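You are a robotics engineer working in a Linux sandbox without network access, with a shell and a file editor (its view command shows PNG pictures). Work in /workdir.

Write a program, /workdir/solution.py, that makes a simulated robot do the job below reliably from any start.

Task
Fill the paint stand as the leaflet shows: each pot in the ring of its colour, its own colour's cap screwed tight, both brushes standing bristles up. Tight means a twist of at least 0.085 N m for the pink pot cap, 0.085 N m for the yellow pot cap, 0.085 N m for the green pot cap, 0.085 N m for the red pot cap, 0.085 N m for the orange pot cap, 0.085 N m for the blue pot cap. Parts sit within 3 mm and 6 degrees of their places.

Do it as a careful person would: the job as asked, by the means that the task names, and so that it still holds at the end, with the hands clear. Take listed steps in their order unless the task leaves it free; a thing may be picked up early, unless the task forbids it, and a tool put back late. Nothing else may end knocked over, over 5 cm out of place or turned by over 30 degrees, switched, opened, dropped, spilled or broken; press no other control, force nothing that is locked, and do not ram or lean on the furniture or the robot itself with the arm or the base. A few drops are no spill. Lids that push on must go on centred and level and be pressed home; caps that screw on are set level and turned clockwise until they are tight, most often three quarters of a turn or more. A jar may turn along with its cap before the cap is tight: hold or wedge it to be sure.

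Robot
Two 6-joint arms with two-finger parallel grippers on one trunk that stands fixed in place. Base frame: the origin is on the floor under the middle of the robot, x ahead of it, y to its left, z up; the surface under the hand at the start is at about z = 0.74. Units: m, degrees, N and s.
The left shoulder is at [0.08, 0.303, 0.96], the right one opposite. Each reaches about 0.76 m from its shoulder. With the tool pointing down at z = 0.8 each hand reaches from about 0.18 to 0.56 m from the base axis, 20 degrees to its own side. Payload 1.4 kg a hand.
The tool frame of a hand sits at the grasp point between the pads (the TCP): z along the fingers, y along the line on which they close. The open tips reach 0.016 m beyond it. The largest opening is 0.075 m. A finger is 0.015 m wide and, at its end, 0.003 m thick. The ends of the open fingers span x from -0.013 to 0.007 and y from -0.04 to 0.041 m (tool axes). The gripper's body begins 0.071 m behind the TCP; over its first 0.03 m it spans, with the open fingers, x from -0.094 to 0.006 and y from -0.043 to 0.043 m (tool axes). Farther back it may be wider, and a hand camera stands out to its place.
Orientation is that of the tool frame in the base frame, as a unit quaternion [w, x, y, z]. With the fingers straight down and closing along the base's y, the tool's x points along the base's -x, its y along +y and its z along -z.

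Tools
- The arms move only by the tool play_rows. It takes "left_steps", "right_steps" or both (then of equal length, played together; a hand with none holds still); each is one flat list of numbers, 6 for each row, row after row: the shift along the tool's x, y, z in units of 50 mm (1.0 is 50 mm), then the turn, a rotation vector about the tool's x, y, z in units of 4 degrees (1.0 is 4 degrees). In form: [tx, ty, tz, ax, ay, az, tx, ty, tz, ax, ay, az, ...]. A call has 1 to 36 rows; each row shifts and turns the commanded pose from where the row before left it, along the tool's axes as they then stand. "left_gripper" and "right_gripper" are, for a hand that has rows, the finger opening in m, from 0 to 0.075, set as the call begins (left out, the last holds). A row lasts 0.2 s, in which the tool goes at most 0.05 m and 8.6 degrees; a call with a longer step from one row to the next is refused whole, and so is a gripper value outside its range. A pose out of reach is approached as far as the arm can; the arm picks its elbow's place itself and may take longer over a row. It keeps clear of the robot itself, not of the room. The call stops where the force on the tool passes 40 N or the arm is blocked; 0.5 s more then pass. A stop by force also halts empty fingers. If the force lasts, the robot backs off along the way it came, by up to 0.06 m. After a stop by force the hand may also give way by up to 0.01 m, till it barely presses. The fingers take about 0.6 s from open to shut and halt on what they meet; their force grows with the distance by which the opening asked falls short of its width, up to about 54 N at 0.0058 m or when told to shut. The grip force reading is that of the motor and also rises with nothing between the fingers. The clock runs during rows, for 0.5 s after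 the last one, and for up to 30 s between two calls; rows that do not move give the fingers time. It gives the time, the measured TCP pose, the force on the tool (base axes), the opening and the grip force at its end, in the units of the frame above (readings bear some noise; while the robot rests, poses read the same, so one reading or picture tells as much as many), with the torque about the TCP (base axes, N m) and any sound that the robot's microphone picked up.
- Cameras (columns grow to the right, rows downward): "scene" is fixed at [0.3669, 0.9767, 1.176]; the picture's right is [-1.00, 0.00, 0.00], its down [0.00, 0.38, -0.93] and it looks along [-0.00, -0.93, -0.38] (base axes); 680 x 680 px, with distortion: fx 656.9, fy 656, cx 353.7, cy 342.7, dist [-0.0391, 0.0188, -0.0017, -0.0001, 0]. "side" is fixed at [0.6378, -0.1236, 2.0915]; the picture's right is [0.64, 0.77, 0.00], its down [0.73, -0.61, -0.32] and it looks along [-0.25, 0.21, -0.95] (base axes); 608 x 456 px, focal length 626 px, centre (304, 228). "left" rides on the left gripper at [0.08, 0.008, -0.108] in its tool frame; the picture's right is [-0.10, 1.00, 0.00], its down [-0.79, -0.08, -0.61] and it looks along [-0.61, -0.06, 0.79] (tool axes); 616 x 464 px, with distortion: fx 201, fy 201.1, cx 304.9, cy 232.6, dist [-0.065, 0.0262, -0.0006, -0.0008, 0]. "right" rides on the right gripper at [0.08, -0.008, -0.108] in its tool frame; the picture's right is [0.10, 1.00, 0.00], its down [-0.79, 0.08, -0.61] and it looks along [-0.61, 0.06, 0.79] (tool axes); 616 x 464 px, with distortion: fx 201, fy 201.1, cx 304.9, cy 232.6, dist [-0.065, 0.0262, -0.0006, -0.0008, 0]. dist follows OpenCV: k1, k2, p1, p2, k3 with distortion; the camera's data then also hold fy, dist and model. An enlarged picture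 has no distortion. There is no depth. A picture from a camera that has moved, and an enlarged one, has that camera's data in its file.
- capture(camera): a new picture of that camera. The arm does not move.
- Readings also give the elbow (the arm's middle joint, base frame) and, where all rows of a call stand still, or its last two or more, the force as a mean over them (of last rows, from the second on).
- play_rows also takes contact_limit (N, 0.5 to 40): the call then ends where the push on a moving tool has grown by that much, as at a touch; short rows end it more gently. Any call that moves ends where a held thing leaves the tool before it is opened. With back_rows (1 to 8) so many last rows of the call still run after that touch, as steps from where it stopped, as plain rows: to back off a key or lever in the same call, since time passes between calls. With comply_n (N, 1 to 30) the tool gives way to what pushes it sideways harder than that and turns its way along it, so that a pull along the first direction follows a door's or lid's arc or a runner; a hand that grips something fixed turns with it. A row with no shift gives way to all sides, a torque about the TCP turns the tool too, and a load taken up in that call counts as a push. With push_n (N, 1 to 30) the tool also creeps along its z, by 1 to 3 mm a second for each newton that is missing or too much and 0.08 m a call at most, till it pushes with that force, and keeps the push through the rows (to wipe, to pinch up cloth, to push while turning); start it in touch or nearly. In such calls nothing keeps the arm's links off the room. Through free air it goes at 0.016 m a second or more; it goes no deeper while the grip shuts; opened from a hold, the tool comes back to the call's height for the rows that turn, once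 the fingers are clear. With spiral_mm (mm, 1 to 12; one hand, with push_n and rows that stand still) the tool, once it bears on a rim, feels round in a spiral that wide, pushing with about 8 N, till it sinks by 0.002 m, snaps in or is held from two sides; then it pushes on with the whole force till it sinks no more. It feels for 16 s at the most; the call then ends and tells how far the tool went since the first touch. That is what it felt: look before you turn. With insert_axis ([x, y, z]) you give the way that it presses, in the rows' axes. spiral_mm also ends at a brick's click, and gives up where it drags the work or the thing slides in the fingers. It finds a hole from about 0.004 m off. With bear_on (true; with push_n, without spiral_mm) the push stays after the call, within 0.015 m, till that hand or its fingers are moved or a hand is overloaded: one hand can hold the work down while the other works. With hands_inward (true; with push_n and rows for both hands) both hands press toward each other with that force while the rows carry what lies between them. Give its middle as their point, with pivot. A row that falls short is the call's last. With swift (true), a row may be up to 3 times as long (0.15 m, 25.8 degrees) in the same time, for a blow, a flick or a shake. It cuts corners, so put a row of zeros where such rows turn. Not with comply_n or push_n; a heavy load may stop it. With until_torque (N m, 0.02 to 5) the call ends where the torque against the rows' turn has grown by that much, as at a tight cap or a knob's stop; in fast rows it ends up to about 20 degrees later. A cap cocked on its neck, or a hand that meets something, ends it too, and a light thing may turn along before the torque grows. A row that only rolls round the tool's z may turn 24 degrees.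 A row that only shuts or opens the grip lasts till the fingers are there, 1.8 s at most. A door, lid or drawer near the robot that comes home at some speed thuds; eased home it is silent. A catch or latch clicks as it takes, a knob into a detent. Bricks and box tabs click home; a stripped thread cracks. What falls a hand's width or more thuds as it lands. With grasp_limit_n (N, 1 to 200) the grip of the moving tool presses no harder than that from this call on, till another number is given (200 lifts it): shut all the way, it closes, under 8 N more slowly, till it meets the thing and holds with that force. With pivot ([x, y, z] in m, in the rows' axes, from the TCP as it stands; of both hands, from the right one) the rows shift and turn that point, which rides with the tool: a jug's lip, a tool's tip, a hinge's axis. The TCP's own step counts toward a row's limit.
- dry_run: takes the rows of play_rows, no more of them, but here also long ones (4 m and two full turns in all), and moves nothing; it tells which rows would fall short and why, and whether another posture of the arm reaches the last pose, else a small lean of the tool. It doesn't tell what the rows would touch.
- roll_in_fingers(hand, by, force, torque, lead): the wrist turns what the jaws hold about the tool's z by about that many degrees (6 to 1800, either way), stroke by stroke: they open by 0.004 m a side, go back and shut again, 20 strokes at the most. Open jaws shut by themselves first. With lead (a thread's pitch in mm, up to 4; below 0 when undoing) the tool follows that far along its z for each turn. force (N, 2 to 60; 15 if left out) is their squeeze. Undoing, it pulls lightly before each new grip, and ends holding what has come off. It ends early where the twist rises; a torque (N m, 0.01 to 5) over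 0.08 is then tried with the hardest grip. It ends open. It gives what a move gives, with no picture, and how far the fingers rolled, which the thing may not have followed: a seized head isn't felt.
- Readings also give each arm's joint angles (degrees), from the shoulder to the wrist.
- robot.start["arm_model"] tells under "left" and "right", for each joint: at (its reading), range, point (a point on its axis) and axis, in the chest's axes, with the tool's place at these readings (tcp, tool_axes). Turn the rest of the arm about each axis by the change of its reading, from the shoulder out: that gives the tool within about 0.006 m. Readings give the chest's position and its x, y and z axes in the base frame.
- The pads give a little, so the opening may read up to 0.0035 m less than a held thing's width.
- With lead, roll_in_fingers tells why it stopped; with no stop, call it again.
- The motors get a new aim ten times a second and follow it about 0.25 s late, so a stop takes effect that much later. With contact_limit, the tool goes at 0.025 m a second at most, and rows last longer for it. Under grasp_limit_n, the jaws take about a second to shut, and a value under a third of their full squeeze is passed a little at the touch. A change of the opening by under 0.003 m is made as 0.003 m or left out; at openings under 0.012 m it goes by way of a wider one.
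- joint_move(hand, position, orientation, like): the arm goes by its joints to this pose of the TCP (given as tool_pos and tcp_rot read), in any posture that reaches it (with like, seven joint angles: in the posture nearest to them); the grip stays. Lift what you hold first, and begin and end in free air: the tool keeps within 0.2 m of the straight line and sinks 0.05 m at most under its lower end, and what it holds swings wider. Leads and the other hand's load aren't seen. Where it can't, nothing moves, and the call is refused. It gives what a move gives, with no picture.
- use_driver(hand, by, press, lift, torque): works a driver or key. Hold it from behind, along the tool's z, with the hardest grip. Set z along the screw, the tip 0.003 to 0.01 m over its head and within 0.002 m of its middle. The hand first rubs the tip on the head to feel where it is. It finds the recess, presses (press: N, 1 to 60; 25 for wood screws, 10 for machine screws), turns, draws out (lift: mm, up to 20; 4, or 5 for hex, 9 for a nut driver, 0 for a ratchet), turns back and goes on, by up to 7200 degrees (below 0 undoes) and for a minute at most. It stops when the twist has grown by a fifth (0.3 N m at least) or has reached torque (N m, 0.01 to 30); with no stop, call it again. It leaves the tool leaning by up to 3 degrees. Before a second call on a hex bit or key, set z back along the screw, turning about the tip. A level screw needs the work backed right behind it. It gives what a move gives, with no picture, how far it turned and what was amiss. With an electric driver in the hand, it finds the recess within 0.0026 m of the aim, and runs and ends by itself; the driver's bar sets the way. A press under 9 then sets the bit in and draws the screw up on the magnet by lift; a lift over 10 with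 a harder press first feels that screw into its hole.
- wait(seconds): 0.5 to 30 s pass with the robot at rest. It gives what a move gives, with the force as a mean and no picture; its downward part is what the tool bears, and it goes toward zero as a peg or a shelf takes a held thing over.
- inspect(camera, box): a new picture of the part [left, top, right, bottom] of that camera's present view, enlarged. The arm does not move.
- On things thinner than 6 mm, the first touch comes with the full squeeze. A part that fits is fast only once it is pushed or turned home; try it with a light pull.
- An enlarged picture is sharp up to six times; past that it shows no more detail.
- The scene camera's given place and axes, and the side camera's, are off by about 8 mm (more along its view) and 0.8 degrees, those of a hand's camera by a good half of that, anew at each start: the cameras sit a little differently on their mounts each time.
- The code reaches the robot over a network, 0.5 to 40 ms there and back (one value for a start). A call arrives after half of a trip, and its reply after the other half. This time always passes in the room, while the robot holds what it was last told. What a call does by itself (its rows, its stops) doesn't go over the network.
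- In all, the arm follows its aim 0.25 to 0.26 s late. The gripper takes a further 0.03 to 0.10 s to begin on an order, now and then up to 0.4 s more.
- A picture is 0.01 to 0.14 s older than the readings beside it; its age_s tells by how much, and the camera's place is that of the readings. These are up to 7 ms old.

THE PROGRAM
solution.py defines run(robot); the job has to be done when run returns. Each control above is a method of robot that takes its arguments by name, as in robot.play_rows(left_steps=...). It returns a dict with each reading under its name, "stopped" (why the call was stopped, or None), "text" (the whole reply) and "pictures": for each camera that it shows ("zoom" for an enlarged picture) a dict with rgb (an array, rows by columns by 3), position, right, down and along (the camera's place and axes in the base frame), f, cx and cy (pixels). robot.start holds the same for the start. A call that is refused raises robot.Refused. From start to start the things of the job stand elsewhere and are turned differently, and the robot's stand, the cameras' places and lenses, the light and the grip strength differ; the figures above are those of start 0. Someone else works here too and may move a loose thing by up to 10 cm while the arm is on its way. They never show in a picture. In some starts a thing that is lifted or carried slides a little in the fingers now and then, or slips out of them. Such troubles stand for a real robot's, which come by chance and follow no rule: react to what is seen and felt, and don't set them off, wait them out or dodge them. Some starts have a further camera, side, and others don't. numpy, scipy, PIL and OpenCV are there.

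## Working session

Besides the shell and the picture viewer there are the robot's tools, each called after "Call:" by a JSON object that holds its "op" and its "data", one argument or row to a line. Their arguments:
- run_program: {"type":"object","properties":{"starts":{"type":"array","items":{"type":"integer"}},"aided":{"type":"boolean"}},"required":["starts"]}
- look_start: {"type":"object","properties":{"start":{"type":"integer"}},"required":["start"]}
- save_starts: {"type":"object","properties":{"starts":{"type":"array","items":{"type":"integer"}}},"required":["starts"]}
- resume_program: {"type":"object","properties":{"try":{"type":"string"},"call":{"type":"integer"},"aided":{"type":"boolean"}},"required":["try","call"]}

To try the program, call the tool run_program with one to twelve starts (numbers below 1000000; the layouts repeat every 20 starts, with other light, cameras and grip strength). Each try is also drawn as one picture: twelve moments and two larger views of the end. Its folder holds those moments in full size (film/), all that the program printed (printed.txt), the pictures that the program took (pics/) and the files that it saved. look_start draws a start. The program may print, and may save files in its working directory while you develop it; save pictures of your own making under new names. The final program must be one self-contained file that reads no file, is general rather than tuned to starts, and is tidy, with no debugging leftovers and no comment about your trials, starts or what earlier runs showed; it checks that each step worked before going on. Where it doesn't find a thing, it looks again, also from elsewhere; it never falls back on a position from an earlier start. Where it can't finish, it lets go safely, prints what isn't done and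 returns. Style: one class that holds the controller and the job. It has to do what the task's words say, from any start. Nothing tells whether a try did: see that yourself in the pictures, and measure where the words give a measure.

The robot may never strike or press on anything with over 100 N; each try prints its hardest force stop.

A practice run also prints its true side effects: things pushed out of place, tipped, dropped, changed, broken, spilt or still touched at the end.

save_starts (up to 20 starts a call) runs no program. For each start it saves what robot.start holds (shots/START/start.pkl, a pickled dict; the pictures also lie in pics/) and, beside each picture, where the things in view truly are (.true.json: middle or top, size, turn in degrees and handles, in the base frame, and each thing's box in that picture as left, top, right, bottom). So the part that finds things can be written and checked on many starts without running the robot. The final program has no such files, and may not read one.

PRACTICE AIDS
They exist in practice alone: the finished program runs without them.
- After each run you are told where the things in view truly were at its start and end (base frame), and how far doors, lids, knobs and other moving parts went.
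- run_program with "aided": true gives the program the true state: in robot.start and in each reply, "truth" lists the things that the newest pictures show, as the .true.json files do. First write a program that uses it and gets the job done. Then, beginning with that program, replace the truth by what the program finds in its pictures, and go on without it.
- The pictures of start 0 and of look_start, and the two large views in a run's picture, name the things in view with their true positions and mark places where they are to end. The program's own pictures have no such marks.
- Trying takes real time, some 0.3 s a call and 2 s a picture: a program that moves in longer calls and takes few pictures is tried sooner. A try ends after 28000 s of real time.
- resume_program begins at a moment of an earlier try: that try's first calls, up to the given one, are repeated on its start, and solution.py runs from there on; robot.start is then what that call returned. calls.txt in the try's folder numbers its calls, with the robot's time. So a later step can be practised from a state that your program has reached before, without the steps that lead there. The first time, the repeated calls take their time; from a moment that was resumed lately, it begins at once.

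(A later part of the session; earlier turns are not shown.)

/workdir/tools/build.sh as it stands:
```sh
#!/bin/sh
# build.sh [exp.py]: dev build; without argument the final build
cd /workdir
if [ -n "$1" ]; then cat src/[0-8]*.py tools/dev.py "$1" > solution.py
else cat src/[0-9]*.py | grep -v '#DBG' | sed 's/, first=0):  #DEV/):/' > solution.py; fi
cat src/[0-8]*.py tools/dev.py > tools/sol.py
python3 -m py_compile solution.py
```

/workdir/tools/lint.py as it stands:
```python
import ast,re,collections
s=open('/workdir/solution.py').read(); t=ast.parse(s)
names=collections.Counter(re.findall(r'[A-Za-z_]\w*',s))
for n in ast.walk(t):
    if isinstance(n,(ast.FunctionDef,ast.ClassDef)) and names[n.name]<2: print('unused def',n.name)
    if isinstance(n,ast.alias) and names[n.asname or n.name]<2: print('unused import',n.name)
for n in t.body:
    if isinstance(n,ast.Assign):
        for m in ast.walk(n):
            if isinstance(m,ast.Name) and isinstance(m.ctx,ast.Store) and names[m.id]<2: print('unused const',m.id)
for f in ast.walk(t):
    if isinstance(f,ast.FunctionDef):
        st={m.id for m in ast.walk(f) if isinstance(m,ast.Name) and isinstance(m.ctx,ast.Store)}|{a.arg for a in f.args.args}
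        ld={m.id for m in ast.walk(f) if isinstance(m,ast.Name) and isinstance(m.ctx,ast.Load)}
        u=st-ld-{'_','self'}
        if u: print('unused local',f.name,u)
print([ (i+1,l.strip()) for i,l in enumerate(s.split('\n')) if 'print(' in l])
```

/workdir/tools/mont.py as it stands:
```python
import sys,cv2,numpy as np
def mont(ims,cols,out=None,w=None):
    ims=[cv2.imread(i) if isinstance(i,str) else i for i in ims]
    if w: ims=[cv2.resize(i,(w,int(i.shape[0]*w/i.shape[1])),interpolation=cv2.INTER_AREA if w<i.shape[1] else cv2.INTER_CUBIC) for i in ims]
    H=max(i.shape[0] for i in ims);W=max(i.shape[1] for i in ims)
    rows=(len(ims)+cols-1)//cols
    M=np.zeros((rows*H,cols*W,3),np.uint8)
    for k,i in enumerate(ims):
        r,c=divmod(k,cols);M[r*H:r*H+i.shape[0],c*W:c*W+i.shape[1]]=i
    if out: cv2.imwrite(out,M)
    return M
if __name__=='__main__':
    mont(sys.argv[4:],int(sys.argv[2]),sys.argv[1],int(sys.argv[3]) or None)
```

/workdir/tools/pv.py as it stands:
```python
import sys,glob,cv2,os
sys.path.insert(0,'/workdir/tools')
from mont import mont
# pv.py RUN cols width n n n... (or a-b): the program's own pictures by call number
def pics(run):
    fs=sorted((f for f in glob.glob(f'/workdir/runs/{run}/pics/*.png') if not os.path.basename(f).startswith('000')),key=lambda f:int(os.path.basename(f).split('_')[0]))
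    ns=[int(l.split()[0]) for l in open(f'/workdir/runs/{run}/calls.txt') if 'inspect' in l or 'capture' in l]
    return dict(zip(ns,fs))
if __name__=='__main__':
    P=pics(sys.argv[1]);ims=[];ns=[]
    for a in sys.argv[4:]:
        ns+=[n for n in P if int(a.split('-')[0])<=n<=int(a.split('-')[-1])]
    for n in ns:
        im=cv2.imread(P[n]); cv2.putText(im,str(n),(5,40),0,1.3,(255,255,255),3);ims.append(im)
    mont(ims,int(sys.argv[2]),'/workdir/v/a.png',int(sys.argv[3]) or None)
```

View /workdir/v/a.png

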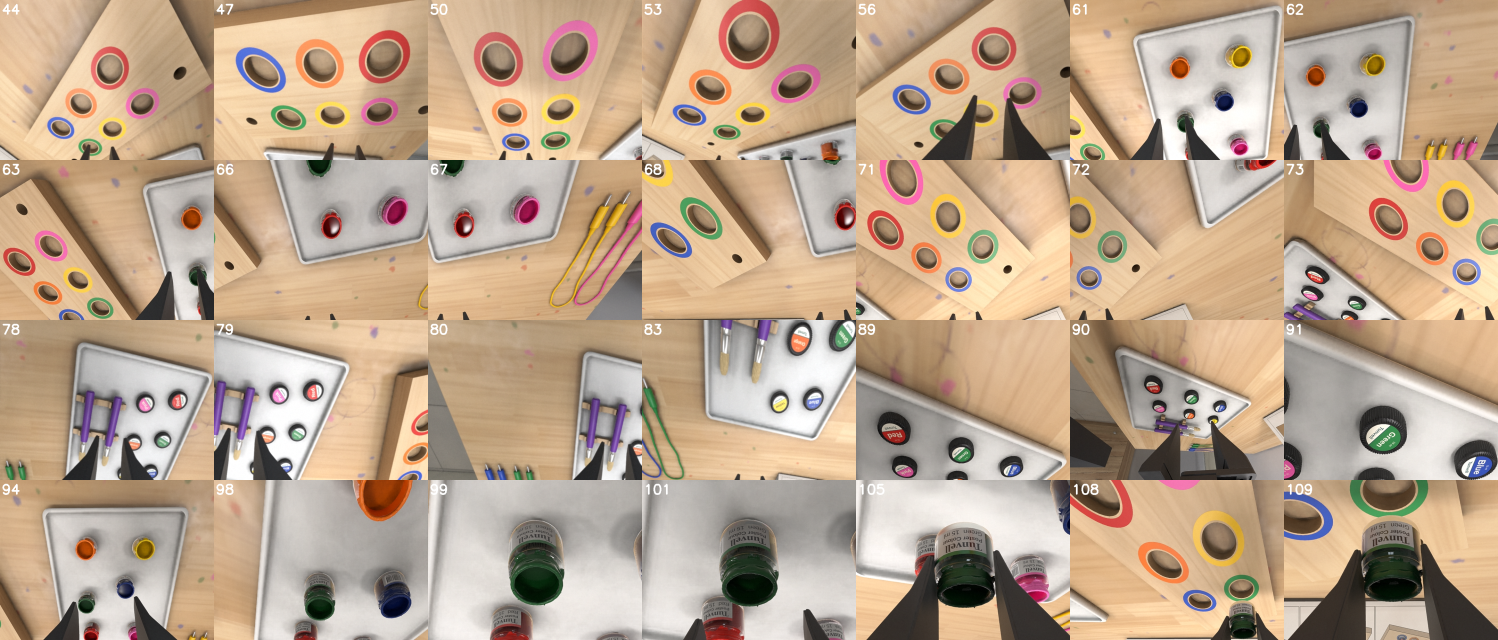

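```bash
cd /workdir && tail -n 230 runs/058_start514/calls.txt | awk '{printf "%s:%s ", $1, substr($4,1,1)} END {print ""}' | fold -w 200; python3 tools/pv.py 058_start514 8 188 690-815
```

```text
650:p 651:i 652:p 653:p 654:p 655:p 656:j 657:p 658:i 659:i 660:p 661:i 662:p 663:i 664:p 665:i 666:p 667:p 668:p 669:p 670:p 671:p 672:p 673:p 674:p 675:p 676:p 677:p 678:p 679:p 680:p 681:p 682:p 68
3:p 684:p 685:p 686:p 687:p 688:p 689:p 690:p 691:p 692:p 693:p 694:p 695:p 696:p 697:p 698:p 699:p 700:p 701:p 702:p 703:i 704:i 705:p 706:j 707:p 708:i 709:i 710:p 711:i 712:p 713:p 714:p 715:i 716:
p 717:p 718:j 719:i 720:i 721:i 722:p 723:j 724:p 725:i 726:p 727:j 728:p 729:i 730:i 731:p 732:i 733:p 734:p 735:p 736:p 737:j 738:p 739:i 740:i 741:p 742:i 743:p 744:p 745:p 746:p 747:j 748:p 749:i 
750:i 751:p 752:i 753:p 754:p 755:p 756:i 757:p 758:j 759:i 760:p 761:p 762:j 763:i 764:p 765:i 766:p 767:p 768:p 769:p 770:p 771:j 772:i 773:p 774:j 775:i 776:p 777:p 778:j 779:i 780:p 781:i 782:p 78
3:p 784:p 785:p 786:p 787:j 788:i 789:p 790:j 791:i 792:i 793:p 794:j 795:i 796:i 797:i 798:i 799:i 800:p 801:i 802:i 803:i 804:p 805:i 806:i 807:i 808:p 809:i 810:i 811:i 812:p 813:i 814:i 815:i 816:
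p 817:p 818:i 819:i 820:p 821:j 822:p 823:j 824:p 825:i 826:i 827:p 828:i 829:p 830:p 831:p 832:i 833:p 834:j 835:i 836:i 837:p 838:j 839:i 840:i 841:i 842:i 843:i 844:p 845:i 846:i 847:i 848:p 849:i 
850:i 851:i 852:p 853:i 854:i 855:i 856:p 857:i 858:i 859:i 860:p 861:i 862:i 863:i 864:p 865:i 866:i 867:i 868:p 869:i 870:i 871:i 872:p 873:p 874:i 875:i 876:p 877:j 878:p 879:j 
```

View /workdir/v/a.png

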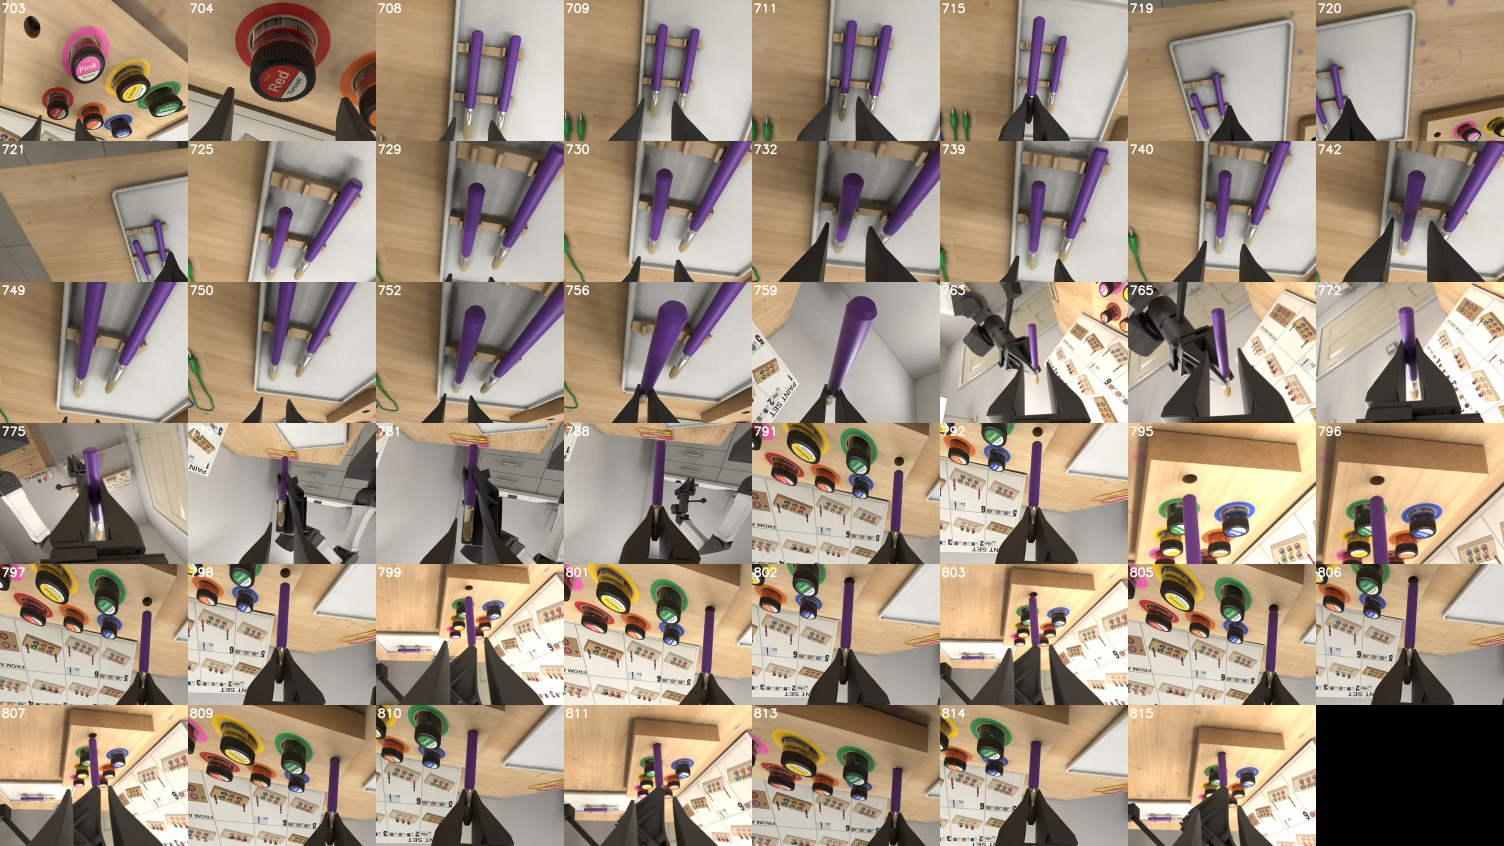

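```bash
cd /workdir && tools/build.sh && python3 tools/lint.py; grep -n 'DBG\|DEV\|open(\|pickle\|truth' solution.py; awk 'length>120' solution.py; wc -l solution.py; cp solution.py ck/solution_v5.py; rm -rf ck/src_v5; cp -r src ck/src_v5; diff ck/solution_v4.py solution.py | grep -c '^[<>]'
```

```text
unused def run
unused def __init__
[(1722, 'print(f"Setback: {trouble}")'), (1763, 'print(f"Not done: {\', \'.join(undone)}." if undone else "The paint stand is filled.")')]
1767 solution.py
63
```

Call:
{"op": "run_program", "data": {
  "starts": [600,601,602,603,604,605,608,610,611,612,613,616]
}}

```text
start 600: the program ran to its end; ended at 1215 s after 754 calls; force stops 0; side effects: none; picture: runs/062_start600/film.png
truly, at the start (base frame, m): paint stand middle [0.387, 0.135, 0.757], turned 96.0 degrees; pink paint pot middle [0.472, 0.471, 0.763], turned -38.0 degrees; yellow paint pot middle [0.313, 0.464, 0.763], turned -138.0 degrees; green paint pot middle [0.373, 0.372, 0.763], turned 10.0 degrees; red paint pot middle [0.476, 0.381, 0.763], turned -13.0 degrees; orange paint pot middle [0.316, 0.374, 0.763], turned -113.0 degrees; blue paint pot middle [0.413, 0.476, 0.763], turned -74.0 degrees; chubby brush middle [0.356, -0.199, 0.762], turned -92.0 degrees; chubby brush middle [0.355, -0.245, 0.762], turned -92.0 degrees; pink pot cap middle [0.294, -0.148, 0.751], turned -132.0 degrees; yellow pot cap middle [0.446, -0.153, 0.751], turned -52.0 degrees; green pot cap middle [0.356, -0.096, 0.751], turned -112.0 degrees; red pot cap middle [0.28, -0.094, 0.751], turned -152.0 degrees; orange pot cap middle [0.37, -0.151, 0.751], turned -92.0 degrees; blue pot cap middle [0.431, -0.099, 0.751], turned -72.0 degrees; cap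 tray middle [0.361, -0.164, 0.75], turned -92.0 degrees
truly, at the end (base frame, m): paint stand middle [0.388, 0.135, 0.757], turned 96.0 degrees; pink paint pot middle [0.361, 0.068, 0.779], turned 66.0 degrees; yellow paint pot middle [0.355, 0.131, 0.779], turned -48.0 degrees; green paint pot middle [0.346, 0.195, 0.779], turned 171.0 degrees; red paint pot middle [0.429, 0.076, 0.779], turned 99.0 degrees; orange paint pot middle [0.422, 0.139, 0.779], turned -9.0 degrees; blue paint pot middle [0.414, 0.203, 0.779], turned 50.0 degrees; chubby brush middle [0.368, 0.01, 0.815], turned -53.0 degrees; chubby brush middle [0.34, 0.253, 0.815], turned -34.0 degrees; pink pot cap middle [0.361, 0.068, 0.794], turned 96.0 degrees; yellow pot cap middle [0.355, 0.131, 0.794], turned 156.0 degrees; green pot cap middle [0.346, 0.195, 0.794], turned 129.0 degrees; red pot cap middle [0.429, 0.076, 0.794], turned 84.0 degrees; orange pot cap middle [0.422, 0.139, 0.794], turned 146.0 degrees; blue pot cap middle [0.414, 0.203, 0.794], turned 165.0 degrees; pot tray middle [0.394, 0.423, 0.747], turned -88.0 degrees
Setback: the green pot is not seen well
The paint stand is filled.

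start 601: the program ran to its end; ended at 1322 s after 780 calls; force stops 0; side effects: none; picture: runs/062_start601/film.png
truly, at the start (base frame, m): paint stand middle [0.54, 0.043, 0.757], turned -169.0 degrees; pink paint pot middle [0.61, 0.348, 0.763], turned -42.0 degrees; yellow paint pot middle [0.45, 0.353, 0.763], turned -142.0 degrees; green paint pot middle [0.522, 0.297, 0.763], turned -78.0 degrees; red paint pot middle [0.607, 0.258, 0.763], turned -17.0 degrees; orange paint pot middle [0.448, 0.263, 0.763], turned -117.0 degrees; blue paint pot middle [0.53, 0.35, 0.763], turned -92.0 degrees; chubby brush middle [0.531, -0.3, 0.762], turned -90.0 degrees; chubby brush middle [0.531, -0.346, 0.762], turned -90.0 degrees; pink pot cap middle [0.467, -0.251, 0.751], turned -130.0 degrees; yellow pot cap middle [0.619, -0.251, 0.751], turned -50.0 degrees; green pot cap middle [0.527, -0.197, 0.751], turned -110.0 degrees; red pot cap middle [0.451, -0.197, 0.751], turned -150.0 degrees; orange pot cap middle [0.543, -0.251, 0.751], turned -90.0 degrees; blue pot cap middle [0.603, -0.197, 0.751], turned -70.0 degrees; cap tray middle [0.535, -0.265, 0.75], turned -90.0 degrees
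truly, at the end (base frame, m): paint stand middle [0.541, 0.042, 0.757], turned -169.0 degrees; pink paint pot middle [0.611, 0.021, 0.779], turned 142.0 degrees; yellow paint pot middle [0.547, 0.01, 0.779], turned -10.0 degrees; green paint pot middle [0.485, -0.003, 0.779], turned 21.0 degrees; red paint pot middle [0.597, 0.089, 0.779], turned 134.0 degrees; orange paint pot middle [0.535, 0.076, 0.779], turned 39.0 degrees; blue paint pot middle [0.472, 0.064, 0.779], turned 50.0 degrees; chubby brush middle [0.667, 0.032, 0.815], turned -41.0 degrees; chubby brush middle [0.428, -0.014, 0.815], turned -38.0 degrees; pink pot cap middle [0.611, 0.021, 0.794], turned -170.0 degrees; yellow pot cap middle [0.547, 0.01, 0.794], turned -130.0 degrees; green pot cap middle [0.485, -0.003, 0.794], turned 168.0 degrees; red pot cap middle [0.597, 0.089, 0.794], turned 85.0 degrees; orange pot cap middle [0.535, 0.076, 0.794], turned 155.0 degrees; blue pot cap middle [0.472, 0.064, 0.794], turned 179.0 degrees; green plug middle [0.627, -0.503, 0.746], turned -90.0 degrees
The paint stand is filled.

start 602: the program ran to its end; ended at 1616 s after 875 calls; force stops 0; side effects: none; picture: runs/062_start602/film.png
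truly, at the start (base frame, m): paint stand middle [0.534, -0.04, 0.757], turned 13.0 degrees; pink paint pot middle [0.597, 0.34, 0.763], turned -36.0 degrees; yellow paint pot middle [0.438, 0.328, 0.763], turned -136.0 degrees; green paint pot middle [0.509, 0.258, 0.763], turned 117.0 degrees; red paint pot middle [0.604, 0.251, 0.763], turned -11.0 degrees; orange paint pot middle [0.444, 0.238, 0.763], turned -111.0 degrees; blue paint pot middle [0.494, 0.331, 0.763], turned 20.0 degrees; chubby brush middle [0.531, -0.35, 0.762], turned -90.0 degrees; chubby brush middle [0.531, -0.396, 0.762], turned -90.0 degrees; pink pot cap middle [0.467, -0.301, 0.751], turned -130.0 degrees; yellow pot cap middle [0.619, -0.301, 0.751], turned -50.0 degrees; green pot cap middle [0.527, -0.247, 0.751], turned -110.0 degrees; red pot cap middle [0.451, -0.247, 0.751], turned -150.0 degrees; orange pot cap middle [0.543, -0.301, 0.751], turned -90.0 degrees; blue pot cap middle [0.603, -0.247, 0.751], turned -70.0 degrees; pot tray middle [0.521, 0.289, 0.747], turned -86.0 degrees
truly, at the end (base frame, m): paint stand middle [0.536, -0.039, 0.757], turned 13.0 degrees; pink paint pot middle [0.466, -0.02, 0.779], turned 80.0 degrees; yellow paint pot middle [0.528, -0.006, 0.779], turned -2.0 degrees; green paint pot middle [0.591, 0.008, 0.779], turned -131.0 degrees; red paint pot middle [0.482, -0.086, 0.779], turned 123.0 degrees; orange paint pot middle [0.544, -0.072, 0.779], turned -63.0 degrees; blue paint pot middle [0.606, -0.058, 0.779], turned 172.0 degrees; chubby brush middle [0.41, -0.033, 0.815], turned -40.0 degrees; chubby brush middle [0.648, 0.021, 0.815], turned -34.0 degrees; pink pot cap middle [0.466, -0.02, 0.794], turned 141.0 degrees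; yellow pot cap middle [0.528, -0.006, 0.794], turned -141.0 degrees; green pot cap middle [0.591, 0.008, 0.794], turned 102.0 degrees; red pot cap middle [0.482, -0.086, 0.794], turned 77.0 degrees; orange pot cap middle [0.544, -0.072, 0.794], turned 52.0 degrees; blue pot cap middle [0.606, -0.058, 0.794], turned -166.0 degrees; cap tray middle [0.535, -0.314, 0.75], turned -90.0 degrees
Setback: the blue cap does not get tight
The paint stand is filled.

start 603: the program ran to its end; ended at 1400 s after 834 calls; force stops 0; side effects: none; picture: runs/062_start603/film.png
truly, at the start (base frame, m): paint stand middle [0.381, 0.044, 0.757], turned 27.0 degrees; pink paint pot middle [0.471, 0.377, 0.763], turned -34.0 degrees; yellow paint pot middle [0.312, 0.359, 0.763], turned -134.0 degrees; green paint pot middle [0.402, 0.279, 0.763], turned -59.0 degrees; red paint pot middle [0.481, 0.288, 0.763], turned -9.0 degrees; orange paint pot middle [0.322, 0.27, 0.763], turned -109.0 degrees; blue paint pot middle [0.394, 0.343, 0.763], turned 39.0 degrees; chubby brush middle [0.371, -0.305, 0.762], turned -101.0 degrees; chubby brush middle [0.362, -0.35, 0.762], turned -101.0 degrees; pink pot cap middle [0.318, -0.245, 0.751], turned -141.0 degrees; yellow pot cap middle [0.467, -0.273, 0.751], turned -61.0 degrees; green pot cap middle [0.387, -0.203, 0.751], turned -121.0 degrees; red pot cap middle [0.312, -0.188, 0.751], turned -161.0 degrees; orange pot cap middle [0.392, -0.259, 0.751], turned -101.0 degrees; blue pot cap middle [0.461, -0.217, 0.751], turned -81.0 degrees; pot tray middle [0.397, 0.323, 0.747], turned -84.0 degrees
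truly, at the end (base frame, m): paint stand middle [0.382, 0.043, 0.757], turned 27.0 degrees; pink paint pot middle [0.31, 0.043, 0.779], turned 17.0 degrees; yellow paint pot middle [0.366, 0.074, 0.779], turned -111.0 degrees; green paint pot middle [0.424, 0.102, 0.779], turned 79.0 degrees; red paint pot middle [0.341, -0.017, 0.779], turned 18.0 degrees; orange paint pot middle [0.399, 0.013, 0.779], turned 39.0 degrees; blue paint pot middle [0.455, 0.043, 0.779], turned 168.0 degrees; chubby brush middle [0.258, 0.017, 0.815], turned -11.0 degrees; chubby brush middle [0.474, 0.129, 0.815], turned -17.0 degrees; pink pot cap middle [0.31, 0.043, 0.794], turned 33.0 degrees; yellow pot cap middle [0.366, 0.074, 0.794], turned 95.0 degrees; green pot cap middle [0.424, 0.102, 0.794], turned 79.0 degrees; red pot cap middle [0.341, -0.017, 0.794], turned -37.0 degrees; orange pot cap middle [0.399, 0.013, 0.794], turned 102.0 degrees; blue pot cap middle [0.455, 0.043, 0.794], turned 156.0 degrees; blue plug middle [0.477, -0.537, 0.746], turned -90.0 degrees
Setback: the pink pot slipped out of the fingers
Setback: the purple brush slipped out of the fingers
The paint stand is filled.

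start 604: the program ran to its end; ended at 1337 s after 807 calls; force stops 0; side effects: none; picture: runs/062_start604/film.png
truly, at the start (base frame, m): paint stand middle [0.489, 0.073, 0.757], turned 127.0 degrees; pink paint pot middle [0.565, 0.42, 0.763], turned -40.0 degrees; yellow paint pot middle [0.405, 0.42, 0.763], turned -140.0 degrees; green paint pot middle [0.508, 0.323, 0.763], turned 156.0 degrees; red paint pot middle [0.565, 0.33, 0.763], turned -15.0 degrees; orange paint pot middle [0.405, 0.33, 0.763], turned -115.0 degrees; blue paint pot middle [0.485, 0.42, 0.763], turned -90.0 degrees; chubby brush middle [0.481, -0.25, 0.762], turned -90.0 degrees; chubby brush middle [0.481, -0.296, 0.762], turned -90.0 degrees; pink pot cap middle [0.417, -0.201, 0.751], turned -130.0 degrees; yellow pot cap middle [0.569, -0.201, 0.751], turned -50.0 degrees; green pot cap middle [0.477, -0.147, 0.751], turned -110.0 degrees; red pot cap middle [0.401, -0.147, 0.751], turned -150.0 degrees; orange pot cap middle [0.493, -0.201, 0.751], turned -90.0 degrees; blue pot cap middle [0.553, -0.147, 0.751], turned -70.0 degrees; pot tray middle [0.485, 0.375, 0.747], turned -90.0 degrees
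truly, at the end (base frame, m): paint stand middle [0.49, 0.073, 0.757], turned 127.0 degrees; pink paint pot middle [0.502, 0.001, 0.779], turned 83.0 degrees; yellow paint pot middle [0.463, 0.053, 0.779], turned -13.0 degrees; green paint pot middle [0.425, 0.104, 0.779], turned -69.0 degrees; red paint pot middle [0.556, 0.043, 0.779], turned 19.0 degrees; orange paint pot middle [0.518, 0.093, 0.779], turned 17.0 degrees; blue paint pot middle [0.479, 0.145, 0.779], turned 37.0 degrees; chubby brush middle [0.536, -0.045, 0.815], turned -3.0 degrees; chubby brush middle [0.389, 0.15, 0.815], turned -20.0 degrees; pink pot cap middle [0.502, 0.001, 0.794], turned 148.0 degrees; yellow pot cap middle [0.463, 0.053, 0.794], turned 150.0 degrees; green pot cap middle [0.425, 0.104, 0.794], turned 160.0 degrees; red pot cap middle [0.556, 0.043, 0.794], turned -22.0 degrees; orange pot cap middle [0.518, 0.093, 0.794], turned 173.0 degrees; blue pot cap middle [0.479, 0.145, 0.794], turned 163.0 degrees; pot tray middle [0.485, 0.375, 0.747], turned -90.0 degrees
The paint stand is filled.

start 605: the program ran to its end; ended at 1527 s after 895 calls; force stops 0; side effects: none; picture: runs/062_start605/film.png
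truly, at the start (base frame, m): paint stand middle [0.571, -0.091, 0.757], turned 160.0 degrees; pink paint pot middle [0.583, 0.3, 0.763], turned -22.0 degrees; yellow paint pot middle [0.431, 0.25, 0.763], turned -122.0 degrees; green paint pot middle [0.553, 0.209, 0.763], turned 56.0 degrees; red paint pot middle [0.611, 0.215, 0.763], turned 3.0 degrees; orange paint pot middle [0.459, 0.165, 0.763], turned -97.0 degrees; blue paint pot middle [0.507, 0.275, 0.763], turned -72.0 degrees; chubby brush middle [0.51, -0.396, 0.762], turned -88.0 degrees; chubby brush middle [0.511, -0.442, 0.762], turned -88.0 degrees; pink pot cap middle [0.444, -0.349, 0.751], turned -128.0 degrees; yellow pot cap middle [0.596, -0.344, 0.751], turned -48.0 degrees; green pot cap middle [0.502, -0.293, 0.751], turned -108.0 degrees; red pot cap middle [0.426, -0.296, 0.751], turned -148.0 degrees; orange pot cap middle [0.52, -0.347, 0.751], turned -88.0 degrees; blue pot cap middle [0.578, -0.291, 0.751], turned -68.0 degrees; cap tray middle [0.513, -0.361, 0.75], turned -88.0 degrees
truly, at the end (base frame, m): paint stand middle [0.572, -0.09, 0.757], turned 160.0 degrees; pink paint pot middle [0.62, -0.144, 0.779], turned -111.0 degrees; yellow paint pot middle [0.561, -0.122, 0.779], turned 3.0 degrees; green paint pot middle [0.501, -0.101, 0.779], turned 179.0 degrees; red paint pot middle [0.644, -0.08, 0.779], turned 129.0 degrees; orange paint pot middle [0.584, -0.059, 0.779], turned -75.0 degrees; blue paint pot middle [0.524, -0.036, 0.779], turned -127.0 degrees; chubby brush middle [0.676, -0.164, 0.815], turned -59.0 degrees; chubby brush middle [0.446, -0.081, 0.815], turned -39.0 degrees; pink pot cap middle [0.62, -0.144, 0.794], turned -67.0 degrees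; yellow pot cap middle [0.561, -0.122, 0.794], turned -156.0 degrees; green pot cap middle [0.501, -0.101, 0.794], turned 142.0 degrees; red pot cap middle [0.644, -0.08, 0.794], turned 82.0 degrees; orange pot cap middle [0.584, -0.059, 0.794], turned 54.0 degrees; blue pot cap middle [0.524, -0.036, 0.794], turned -34.0 degrees; cap tray middle [0.512, -0.361, 0.75], turned -88.0 degrees
The paint stand is filled.

start 608: the program ran to its end; ended at 1326 s after 799 calls; force stops 0; side effects: none; picture: runs/062_start608/film.png
truly, at the start (base frame, m): paint stand middle [0.363, 0.077, 0.757], turned 167.0 degrees; pink paint pot middle [0.399, 0.391, 0.763], turned -50.0 degrees; yellow paint pot middle [0.241, 0.42, 0.763], turned -150.0 degrees; green paint pot middle [0.304, 0.317, 0.763], turned -75.0 degrees; red paint pot middle [0.383, 0.303, 0.763], turned -25.0 degrees; orange paint pot middle [0.225, 0.332, 0.763], turned -125.0 degrees; blue paint pot middle [0.3, 0.391, 0.763], turned -10.0 degrees; chubby brush middle [0.321, -0.248, 0.762], turned -86.0 degrees; chubby brush middle [0.324, -0.294, 0.762], turned -86.0 degrees; pink pot cap middle [0.254, -0.203, 0.751], turned -126.0 degrees; yellow pot cap middle [0.406, -0.193, 0.751], turned -46.0 degrees; green pot cap middle [0.311, -0.145, 0.751], turned -106.0 degrees; red pot cap middle [0.235, -0.15, 0.751], turned -146.0 degrees; orange pot cap middle [0.33, -0.198, 0.751], turned -86.0 degrees; blue pot cap middle [0.387, -0.141, 0.751], turned -66.0 degrees; pot tray middle [0.312, 0.361, 0.747], turned -100.0 degrees
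truly, at the end (base frame, m): paint stand middle [0.364, 0.077, 0.757], turned 167.0 degrees; pink paint pot middle [0.418, 0.029, 0.779], turned 57.0 degrees; yellow paint pot middle [0.357, 0.043, 0.779], turned -97.0 degrees; green paint pot middle [0.294, 0.058, 0.779], turned 41.0 degrees; red paint pot middle [0.435, 0.095, 0.779], turned 112.0 degrees; orange paint pot middle [0.373, 0.11, 0.779], turned 75.0 degrees; blue paint pot middle [0.309, 0.125, 0.779], turned 120.0 degrees; chubby brush middle [0.474, 0.015, 0.815], turned -55.0 degrees; chubby brush middle [0.237, 0.072, 0.815], turned -14.0 degrees; pink pot cap middle [0.418, 0.029, 0.794], turned 48.0 degrees; yellow pot cap middle [0.357, 0.043, 0.794], turned -166.0 degrees; green pot cap middle [0.294, 0.058, 0.794], turned 135.0 degrees; red pot cap middle [0.435, 0.095, 0.794], turned 120.0 degrees; orange pot cap middle [0.373, 0.11, 0.794], turned 108.0 degrees; blue pot cap middle [0.309, 0.125, 0.794], turned 137.0 degrees; blue plug middle [0.427, -0.513, 0.746], turned -90.0 degrees
Setback: the blue pot is not seen well
Setback: the blue pot is not where it was
Setback: the blue pot is not seen well
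The paint stand is filled.

start 610: the program ran to its end; ended at 2626 s after 1841 calls; force stops 0; side effects: none; picture: runs/062_start610/film.png
truly, at the start (base frame, m): paint stand middle [0.579, -0.087, 0.757], turned 20.0 degrees; pink paint pot middle [0.639, 0.258, 0.763], turned -52.0 degrees; yellow paint pot middle [0.482, 0.292, 0.763], turned -152.0 degrees; green paint pot middle [0.519, 0.223, 0.763], turned -94.0 degrees; red paint pot middle [0.62, 0.17, 0.763], turned -27.0 degrees; orange paint pot middle [0.463, 0.204, 0.763], turned -127.0 degrees; blue paint pot middle [0.56, 0.275, 0.763], turned -102.0 degrees; chubby brush middle [0.512, -0.407, 0.762], turned -90.0 degrees; chubby brush middle [0.512, -0.453, 0.762], turned -90.0 degrees; pink pot cap middle [0.449, -0.358, 0.751], turned -130.0 degrees; yellow pot cap middle [0.601, -0.359, 0.751], turned -50.0 degrees; green pot cap middle [0.509, -0.304, 0.751], turned -110.0 degrees; red pot cap middle [0.433, -0.303, 0.751], turned -150.0 degrees; orange pot cap middle [0.525, -0.358, 0.751], turned -90.0 degrees; blue pot cap middle [0.585, -0.305, 0.751], turned -70.0 degrees; cap tray middle [0.517, -0.372, 0.75], turned -90.0 degrees
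truly, at the end (base frame, m): paint stand middle [0.579, -0.087, 0.757], turned 20.0 degrees; pink paint pot middle [0.508, -0.076, 0.779], turned 74.0 degrees; yellow paint pot middle [0.567, -0.055, 0.779], turned -21.0 degrees; green paint pot middle [0.628, -0.032, 0.779], turned 70.0 degrees; red paint pot middle [0.745, -0.132, 0.756], turned 23.0 degrees; orange paint pot middle [0.59, -0.118, 0.779], turned 14.0 degrees; blue paint pot middle [0.483, -0.166, 0.792], turned -150.0 degrees; chubby brush middle [0.453, -0.097, 0.815], turned -41.0 degrees; chubby brush middle [0.683, -0.013, 0.815], turned -31.0 degrees; pink pot cap middle [0.508, -0.076, 0.794], turned 138.0 degrees; yellow pot cap middle [0.567, -0.055, 0.794], turned -123.0 degrees; green pot cap middle [0.628, -0.032, 0.794], turned 141.0 degrees; red pot cap middle [0.434, -0.3, 0.751], turned -151.0 degrees; orange pot cap middle [0.59, -0.118, 0.794], turned -179.0 degrees; blue pot cap middle [0.586, -0.302, 0.751], turned -71.0 degrees; cap tray middle [0.517, -0.368, 0.75], turned -91.0 degrees
Setback: the red pot is not where it was
Setback: no hand can bring the red pot to its place
Setback: no hand can bring the red pot to its place
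Setback: no hand can bring the red pot to its place
Setback: no hand can bring the red pot to its place
Setback: no hand can bring the red pot to its place
Setback: no hand can bring the red pot to its place
Setback: no hand can bring the red pot to its place
Setback: no hand can bring the red pot to its place
Setback: no hand can bring the red pot to its place
Setback: no hand can bring the red pot to its place
Setback: no hand can bring the red pot to its place
Setback: no hand can bring the red pot to its place
Setback: no hand can bring the red pot to its place
Setback: no hand can bring the red pot to its place
Setback: no hand can bring the red pot to its place
Not done: blue pot, red pot, blue cap, red cap.

start 611: the program ran to its end; ended at 1326 s after 795 calls; force stops 0; side effects: none; picture: runs/062_start611/film.png
truly, at the start (base frame, m): paint stand middle [0.48, 0.017, 0.757], turned 161.0 degrees; pink paint pot middle [0.553, 0.371, 0.763], turned -36.0 degrees; yellow paint pot middle [0.394, 0.359, 0.763], turned -136.0 degrees; green paint pot middle [0.48, 0.275, 0.763], turned -61.0 degrees; red paint pot middle [0.56, 0.281, 0.763], turned -11.0 degrees; orange paint pot middle [0.4, 0.269, 0.763], turned -111.0 degrees; blue paint pot middle [0.473, 0.365, 0.763], turned -86.0 degrees; chubby brush middle [0.485, -0.304, 0.762], turned -85.0 degrees; chubby brush middle [0.489, -0.35, 0.762], turned -85.0 degrees; pink pot cap middle [0.417, -0.261, 0.751], turned -125.0 degrees; yellow pot cap middle [0.568, -0.247, 0.751], turned -45.0 degrees; green pot cap middle [0.471, -0.202, 0.751], turned -105.0 degrees; red pot cap middle [0.396, -0.209, 0.751], turned -145.0 degrees; orange pot cap middle [0.492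, -0.254, 0.751], turned -85.0 degrees; blue pot cap middle [0.547, -0.195, 0.751], turned -65.0 degrees; cap tray middle [0.486, -0.269, 0.75], turned -85.0 degrees
truly, at the end (base frame, m): paint stand middle [0.482, 0.016, 0.757], turned 161.0 degrees; pink paint pot middle [0.532, -0.036, 0.779], turned 84.0 degrees; yellow paint pot middle [0.471, -0.015, 0.779], turned -10.0 degrees; green paint pot middle [0.411, 0.005, 0.779], turned 65.0 degrees; red paint pot middle [0.553, 0.029, 0.779], turned 124.0 degrees; orange paint pot middle [0.493, 0.049, 0.779], turned -68.0 degrees; blue paint pot middle [0.432, 0.069, 0.779], turned 36.0 degrees; chubby brush middle [0.586, -0.055, 0.815], turned -81.0 degrees; chubby brush middle [0.354, 0.023, 0.815], turned -42.0 degrees; pink pot cap middle [0.532, -0.036, 0.794], turned 143.0 degrees; yellow pot cap middle [0.471, -0.015, 0.794], turned -140.0 degrees; green pot cap middle [0.411, 0.005, 0.794], turned 157.0 degrees; red pot cap middle [0.553, 0.029, 0.794], turned 89.0 degrees; orange pot cap middle [0.493, 0.049, 0.794], turned 52.0 degrees; blue pot cap middle [0.432, 0.069, 0.794], turned 174.0 degrees; pot tray middle [0.477, 0.32, 0.747], turned -86.0 degrees
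The paint stand is filled.

start 612: the program ran to its end; ended at 1328 s after 818 calls; force stops 0; side effects: none; picture: runs/062_start612/film.png
truly, at the start (base frame, m): paint stand middle [0.389, 0.067, 0.757], turned 17.0 degrees; pink paint pot middle [0.452, 0.406, 0.763], turned -36.0 degrees; yellow paint pot middle [0.293, 0.395, 0.763], turned -136.0 degrees; green paint pot middle [0.392, 0.307, 0.763], turned -25.0 degrees; red paint pot middle [0.459, 0.317, 0.763], turned -11.0 degrees; orange paint pot middle [0.299, 0.305, 0.763], turned -111.0 degrees; blue paint pot middle [0.358, 0.373, 0.763], turned -100.0 degrees; chubby brush middle [0.373, -0.294, 0.762], turned -97.0 degrees; chubby brush middle [0.367, -0.34, 0.762], turned -97.0 degrees; pink pot cap middle [0.315, -0.237, 0.751], turned -137.0 degrees; yellow pot cap middle [0.466, -0.256, 0.751], turned -57.0 degrees; green pot cap middle [0.382, -0.191, 0.751], turned -117.0 degrees; red pot cap middle [0.306, -0.182, 0.751], turned -157.0 degrees; orange pot cap middle [0.391, -0.247, 0.751], turned -97.0 degrees; blue pot cap middle [0.457, -0.201, 0.751], turned -77.0 degrees; pot tray middle [0.376, 0.356, 0.747], turned -86.0 degrees
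truly, at the end (base frame, m): paint stand middle [0.389, 0.067, 0.757], turned 17.0 degrees; pink paint pot middle [0.318, 0.082, 0.779], turned 93.0 degrees; yellow paint pot middle [0.38, 0.099, 0.779], turned -56.0 degrees; green paint pot middle [0.441, 0.119, 0.779], turned 118.0 degrees; red paint pot middle [0.338, 0.017, 0.779], turned 130.0 degrees; orange paint pot middle [0.4, 0.034, 0.779], turned -41.0 degrees; blue paint pot middle [0.461, 0.053, 0.779], turned 19.0 degrees; chubby brush middle [0.263, 0.064, 0.815], turned -27.0 degrees; chubby brush middle [0.496, 0.135, 0.815], turned -17.0 degrees; pink pot cap middle [0.318, 0.082, 0.794], turned 104.0 degrees; yellow pot cap middle [0.38, 0.099, 0.794], turned -126.0 degrees; green pot cap middle [0.441, 0.119, 0.794], turned 122.0 degrees; red pot cap middle [0.338, 0.017, 0.794], turned 74.0 degrees; orange pot cap middle [0.4, 0.034, 0.794], turned 103.0 degrees; blue pot cap middle [0.461, 0.053, 0.794], turned 157.0 degrees; yellow plug middle [0.477, 0.537, 0.746], turned -90.0 degrees
The paint stand is filled.

start 613: the program ran to its end; ended at 1614 s after 1003 calls; force stops 0; side effects: none; picture: runs/062_start613/film.png
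truly, at the start (base frame, m): paint stand middle [0.571, -0.016, 0.757], turned -78.0 degrees; pink paint pot middle [0.579, 0.327, 0.763], turned -41.0 degrees; yellow paint pot middle [0.419, 0.331, 0.763], turned -141.0 degrees; green paint pot middle [0.486, 0.261, 0.763], turned -23.0 degrees; red paint pot middle [0.577, 0.237, 0.763], turned -16.0 degrees; orange paint pot middle [0.417, 0.241, 0.763], turned -116.0 degrees; blue paint pot middle [0.499, 0.329, 0.763], turned -91.0 degrees; chubby brush middle [0.464, -0.352, 0.762], turned -93.0 degrees; chubby brush middle [0.461, -0.398, 0.762], turned -93.0 degrees; pink pot cap middle [0.403, -0.3, 0.751], turned -133.0 degrees; yellow pot cap middle [0.555, -0.308, 0.751], turned -53.0 degrees; green pot cap middle [0.466, -0.249, 0.751], turned -113.0 degrees; red pot cap middle [0.39, -0.245, 0.751], turned -153.0 degrees; orange pot cap middle [0.479, -0.304, 0.751], turned -93.0 degrees; blue pot cap middle [0.542, -0.254, 0.751], turned -73.0 degrees; cap tray middle [0.47, -0.318, 0.75], turned -93.0 degrees
truly, at the end (base frame, m): paint stand middle [0.572, -0.016, 0.757], turned -78.0 degrees; pink paint pot middle [0.592, 0.054, 0.779], turned 25.0 degrees; yellow paint pot middle [0.605, -0.009, 0.779], turned 27.0 degrees; green paint pot middle [0.62, -0.072, 0.779], turned 132.0 degrees; red paint pot middle [0.526, 0.039, 0.779], turned 132.0 degrees; orange paint pot middle [0.54, -0.023, 0.779], turned 33.0 degrees; blue paint pot middle [0.553, -0.085, 0.779], turned 39.0 degrees; chubby brush middle [0.579, 0.11, 0.815], turned -16.0 degrees; chubby brush middle [0.631, -0.128, 0.815], turned -108.0 degrees; pink pot cap middle [0.592, 0.054, 0.794], turned 143.0 degrees;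 yellow pot cap middle [0.605, -0.009, 0.794], turned -117.0 degrees; green pot cap middle [0.62, -0.072, 0.794], turned 154.0 degrees; red pot cap middle [0.526, 0.039, 0.794], turned 82.0 degrees; orange pot cap middle [0.54, -0.023, 0.794], turned -172.0 degrees; blue pot cap middle [0.553, -0.085, 0.794], turned 154.0 degrees; cap tray middle [0.471, -0.317, 0.75], turned -93.0 degrees
Setback: the pink pot does not go in
Setback: the pink pot does not go in
Setback: the pink pot does not go in
Setback: the right hand cannot bring the pink cap to [0.587 0.051 0.788]
Setback: the right hand cannot bring the pink cap to [0.587 0.051 0.788]
Setback: the right hand cannot bring the pink cap to [0.587 0.051 0.788]
Setback: the right hand cannot bring the pink cap to [0.587 0.051 0.788]
Setback: the right hand cannot bring the pink cap to [0.587 0.051 0.788]
Setback: the right hand cannot bring the pink cap to [0.587 0.051 0.788]
Setback: the right hand cannot bring the pink cap to [0.587 0.051 0.788]
Setback: the right hand cannot bring the pink cap to [0.587 0.051 0.788]
Setback: the right hand cannot bring the pink cap to [0.587 0.051 0.788]
Setback: the right hand cannot bring the pink cap to [0.587 0.051 0.788]
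Setback: the right hand cannot bring the pink cap to [0.587 0.051 0.788]
Setback: the right hand cannot bring the pink cap to [0.587 0.051 0.788]
The paint stand is filled.

start 616: the program ran to its end; ended at 1448 s after 878 calls; force stops 0; side effects: none; picture: runs/062_start616/film.png
truly, at the start (base frame, m): paint stand middle [0.328, -0.01, 0.757], turned -149.0 degrees; pink paint pot middle [0.415, 0.306, 0.763], turned -47.0 degrees; yellow paint pot middle [0.256, 0.325, 0.763], turned -147.0 degrees; green paint pot middle [0.344, 0.256, 0.763], turned -55.0 degrees; red paint pot middle [0.405, 0.217, 0.763], turned -22.0 degrees; orange paint pot middle [0.246, 0.236, 0.763], turned -122.0 degrees; blue paint pot middle [0.336, 0.316, 0.763], turned -97.0 degrees; chubby brush middle [0.327, -0.351, 0.762], turned -86.0 degrees; chubby brush middle [0.331, -0.396, 0.762], turned -86.0 degrees; pink pot cap middle [0.26, -0.306, 0.751], turned -126.0 degrees; yellow pot cap middle [0.411, -0.295, 0.751], turned -46.0 degrees; green pot cap middle [0.316, -0.248, 0.751], turned -106.0 degrees; red pot cap middle [0.24, -0.254, 0.751], turned -146.0 degrees; orange pot cap middle [0.336, -0.301, 0.751], turned -86.0 degrees; blue pot cap middle [0.391, -0.242, 0.751], turned -66.0 degrees; pot tray middle [0.33, 0.271, 0.747], turned -97.0 degrees
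truly, at the end (base frame, m): paint stand middle [0.329, -0.01, 0.757], turned -149.0 degrees; pink paint pot middle [0.402, -0.006, 0.779], turned 79.0 degrees; yellow paint pot middle [0.346, -0.039, 0.779], turned -98.0 degrees; green paint pot middle [0.291, -0.071, 0.779], turned 104.0 degrees; red paint pot middle [0.366, 0.053, 0.779], turned 114.0 degrees; orange paint pot middle [0.311, 0.02, 0.779], turned 44.0 degrees; blue paint pot middle [0.256, -0.013, 0.779], turned 35.0 degrees; chubby brush middle [0.451, 0.024, 0.815], turned -9.0 degrees; chubby brush middle [0.241, -0.102, 0.815], turned -10.0 degrees; pink pot cap middle [0.402, -0.006, 0.794], turned 85.0 degrees; yellow pot cap middle [0.346, -0.039, 0.794], turned -136.0 degrees; green pot cap middle [0.291, -0.071, 0.794], turned -156.0 degrees; red pot cap middle [0.366, 0.053, 0.794], turned 27.0 degrees; orange pot cap middle [0.311, 0.02, 0.794], turned -172.0 degrees; blue pot cap middle [0.256, -0.013, 0.794], turned -155.0 degrees; green plug middle [0.427, -0.527, 0.746], turned -90.0 degrees
Setback: the blue pot slipped out of the fingers
Setback: there is no room to take the pink cap from this side
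The paint stand is filled.
```

```bash
cd /workdir && cmp solution.py ck/solution_v5.py; awk '$1>150 && $1<620' runs/062_start610/calls.txt | awk '{printf "%s%s ", $1, substr($4,1,1)} END {print ""}' | fold -w 220; python3 tools/pv.py 062_start610 8 188 160-300
```

```text
151i 152p 153p 154p 155i 156p 157j 158i 159i 160p 161i 162i 163p 164p 165p 166p 167i 168i 169p 170j 171p 172i 173i 174p 175i 176p 177p 178p 179i 180p 181j 182i 183i 184p 185p 186p 187p 188j 189p 190j 191p 192i 193p 194j 
195p 196i 197p 198j 199p 200i 201p 202j 203p 204i 205p 206j 207p 208i 209p 210j 211p 212i 213p 214j 215p 216i 217p 218j 219p 220i 221p 222j 223p 224i 225p 226j 227p 228i 229p 230j 231p 232i 233p 234j 235p 236i 237p 238j 
239p 240i 241p 242j 243p 244i 245p 246j 247p 248i 249p 250j 251p 252i 253p 254j 255p 256i 257p 258j 259p 260i 261p 262j 263p 264i 265p 266j 267p 268i 269p 270j 271p 272i 273p 274j 275p 276i 277p 278j 279p 280i 281p 282j 
283p 284i 285p 286j 287p 288i 289p 290j 291p 292i 293p 294j 295p 296i 297p 298j 299p 300i 301p 302j 303p 304i 305p 306j 307p 308i 309p 310j 311p 312i 313p 314j 315p 316i 317p 318j 319p 320i 321p 322j 323p 324i 325p 326j 
327p 328i 329p 330j 331p 332i 333p 334j 335p 336i 337p 338j 339p 340i 341p 342j 343p 344i 345p 346j 347p 348i 349p 350j 351p 352i 353p 354j 355p 356i 357p 358j 359p 360i 361p 362j 363p 364i 365i 366p 367i 368p 369p 370p 
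371i 372p 373j 374i 375i 376p 377i 378i 379p 380p 381p 382p 383i 384i 385p 386j 387p 388j 389p 390i 391i 392p 393i 394p 395p 396p 397i 398p 399j 400i 401i 402p 403p 404p 405p 406j 407p 408j 409p 410i 411i 412i 413p 414j 
415p 416j 417i 418i 419i 420p 421j 422i 423i 424i 425p 426j 427i 428i 429i 430p 431j 432i 433i 434i 435p 436j 437i 438i 439i 440p 441j 442i 443i 444i 445p 446j 447i 448i 449i 450p 451j 452i 453i 454i 455p 456j 457p 458j 
459i 460i 461i 462p 463j 464i 465i 466i 467p 468j 469i 470i 471i 472p 473j 474i 475i 476i 477p 478j 479i 480i 481p 482j 483p 484j 485i 486i 487i 488p 489j 490i 491i 492i 493p 494j 495i 496i 497i 498p 499j 500i 501i 502i 
503p 504j 505i 506i 507i 508p 509j 510i 511i 512i 513p 514j 515i 516i 517i 518p 519j 520i 521i 522i 523p 524j 525p 526j 527i 528i 529i 530p 531j 532i 533i 534i 535p 536j 537i 538i 539i 540p 541j 542i 543i 544i 545p 546j 
547i 548i 549p 550j 551p 552j 553i 554i 555i 556p 557j 558i 559i 560i 561p 562j 563i 564i 565i 566p 567j 568i 569i 570i 571p 572j 573i 574i 575i 576p 577j 578i 579i 580i 581p 582j 583i 584i 585i 586p 587j 588i 589i 590i 
591p 592j 593p 594j 595i 596i 597i 598p 599j 600i 601i 602i 603p 604j 605i 606i 607i 608p 609j 610i 611i 612i 613p 614j 615i 616i 617p 618j 619p 
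```

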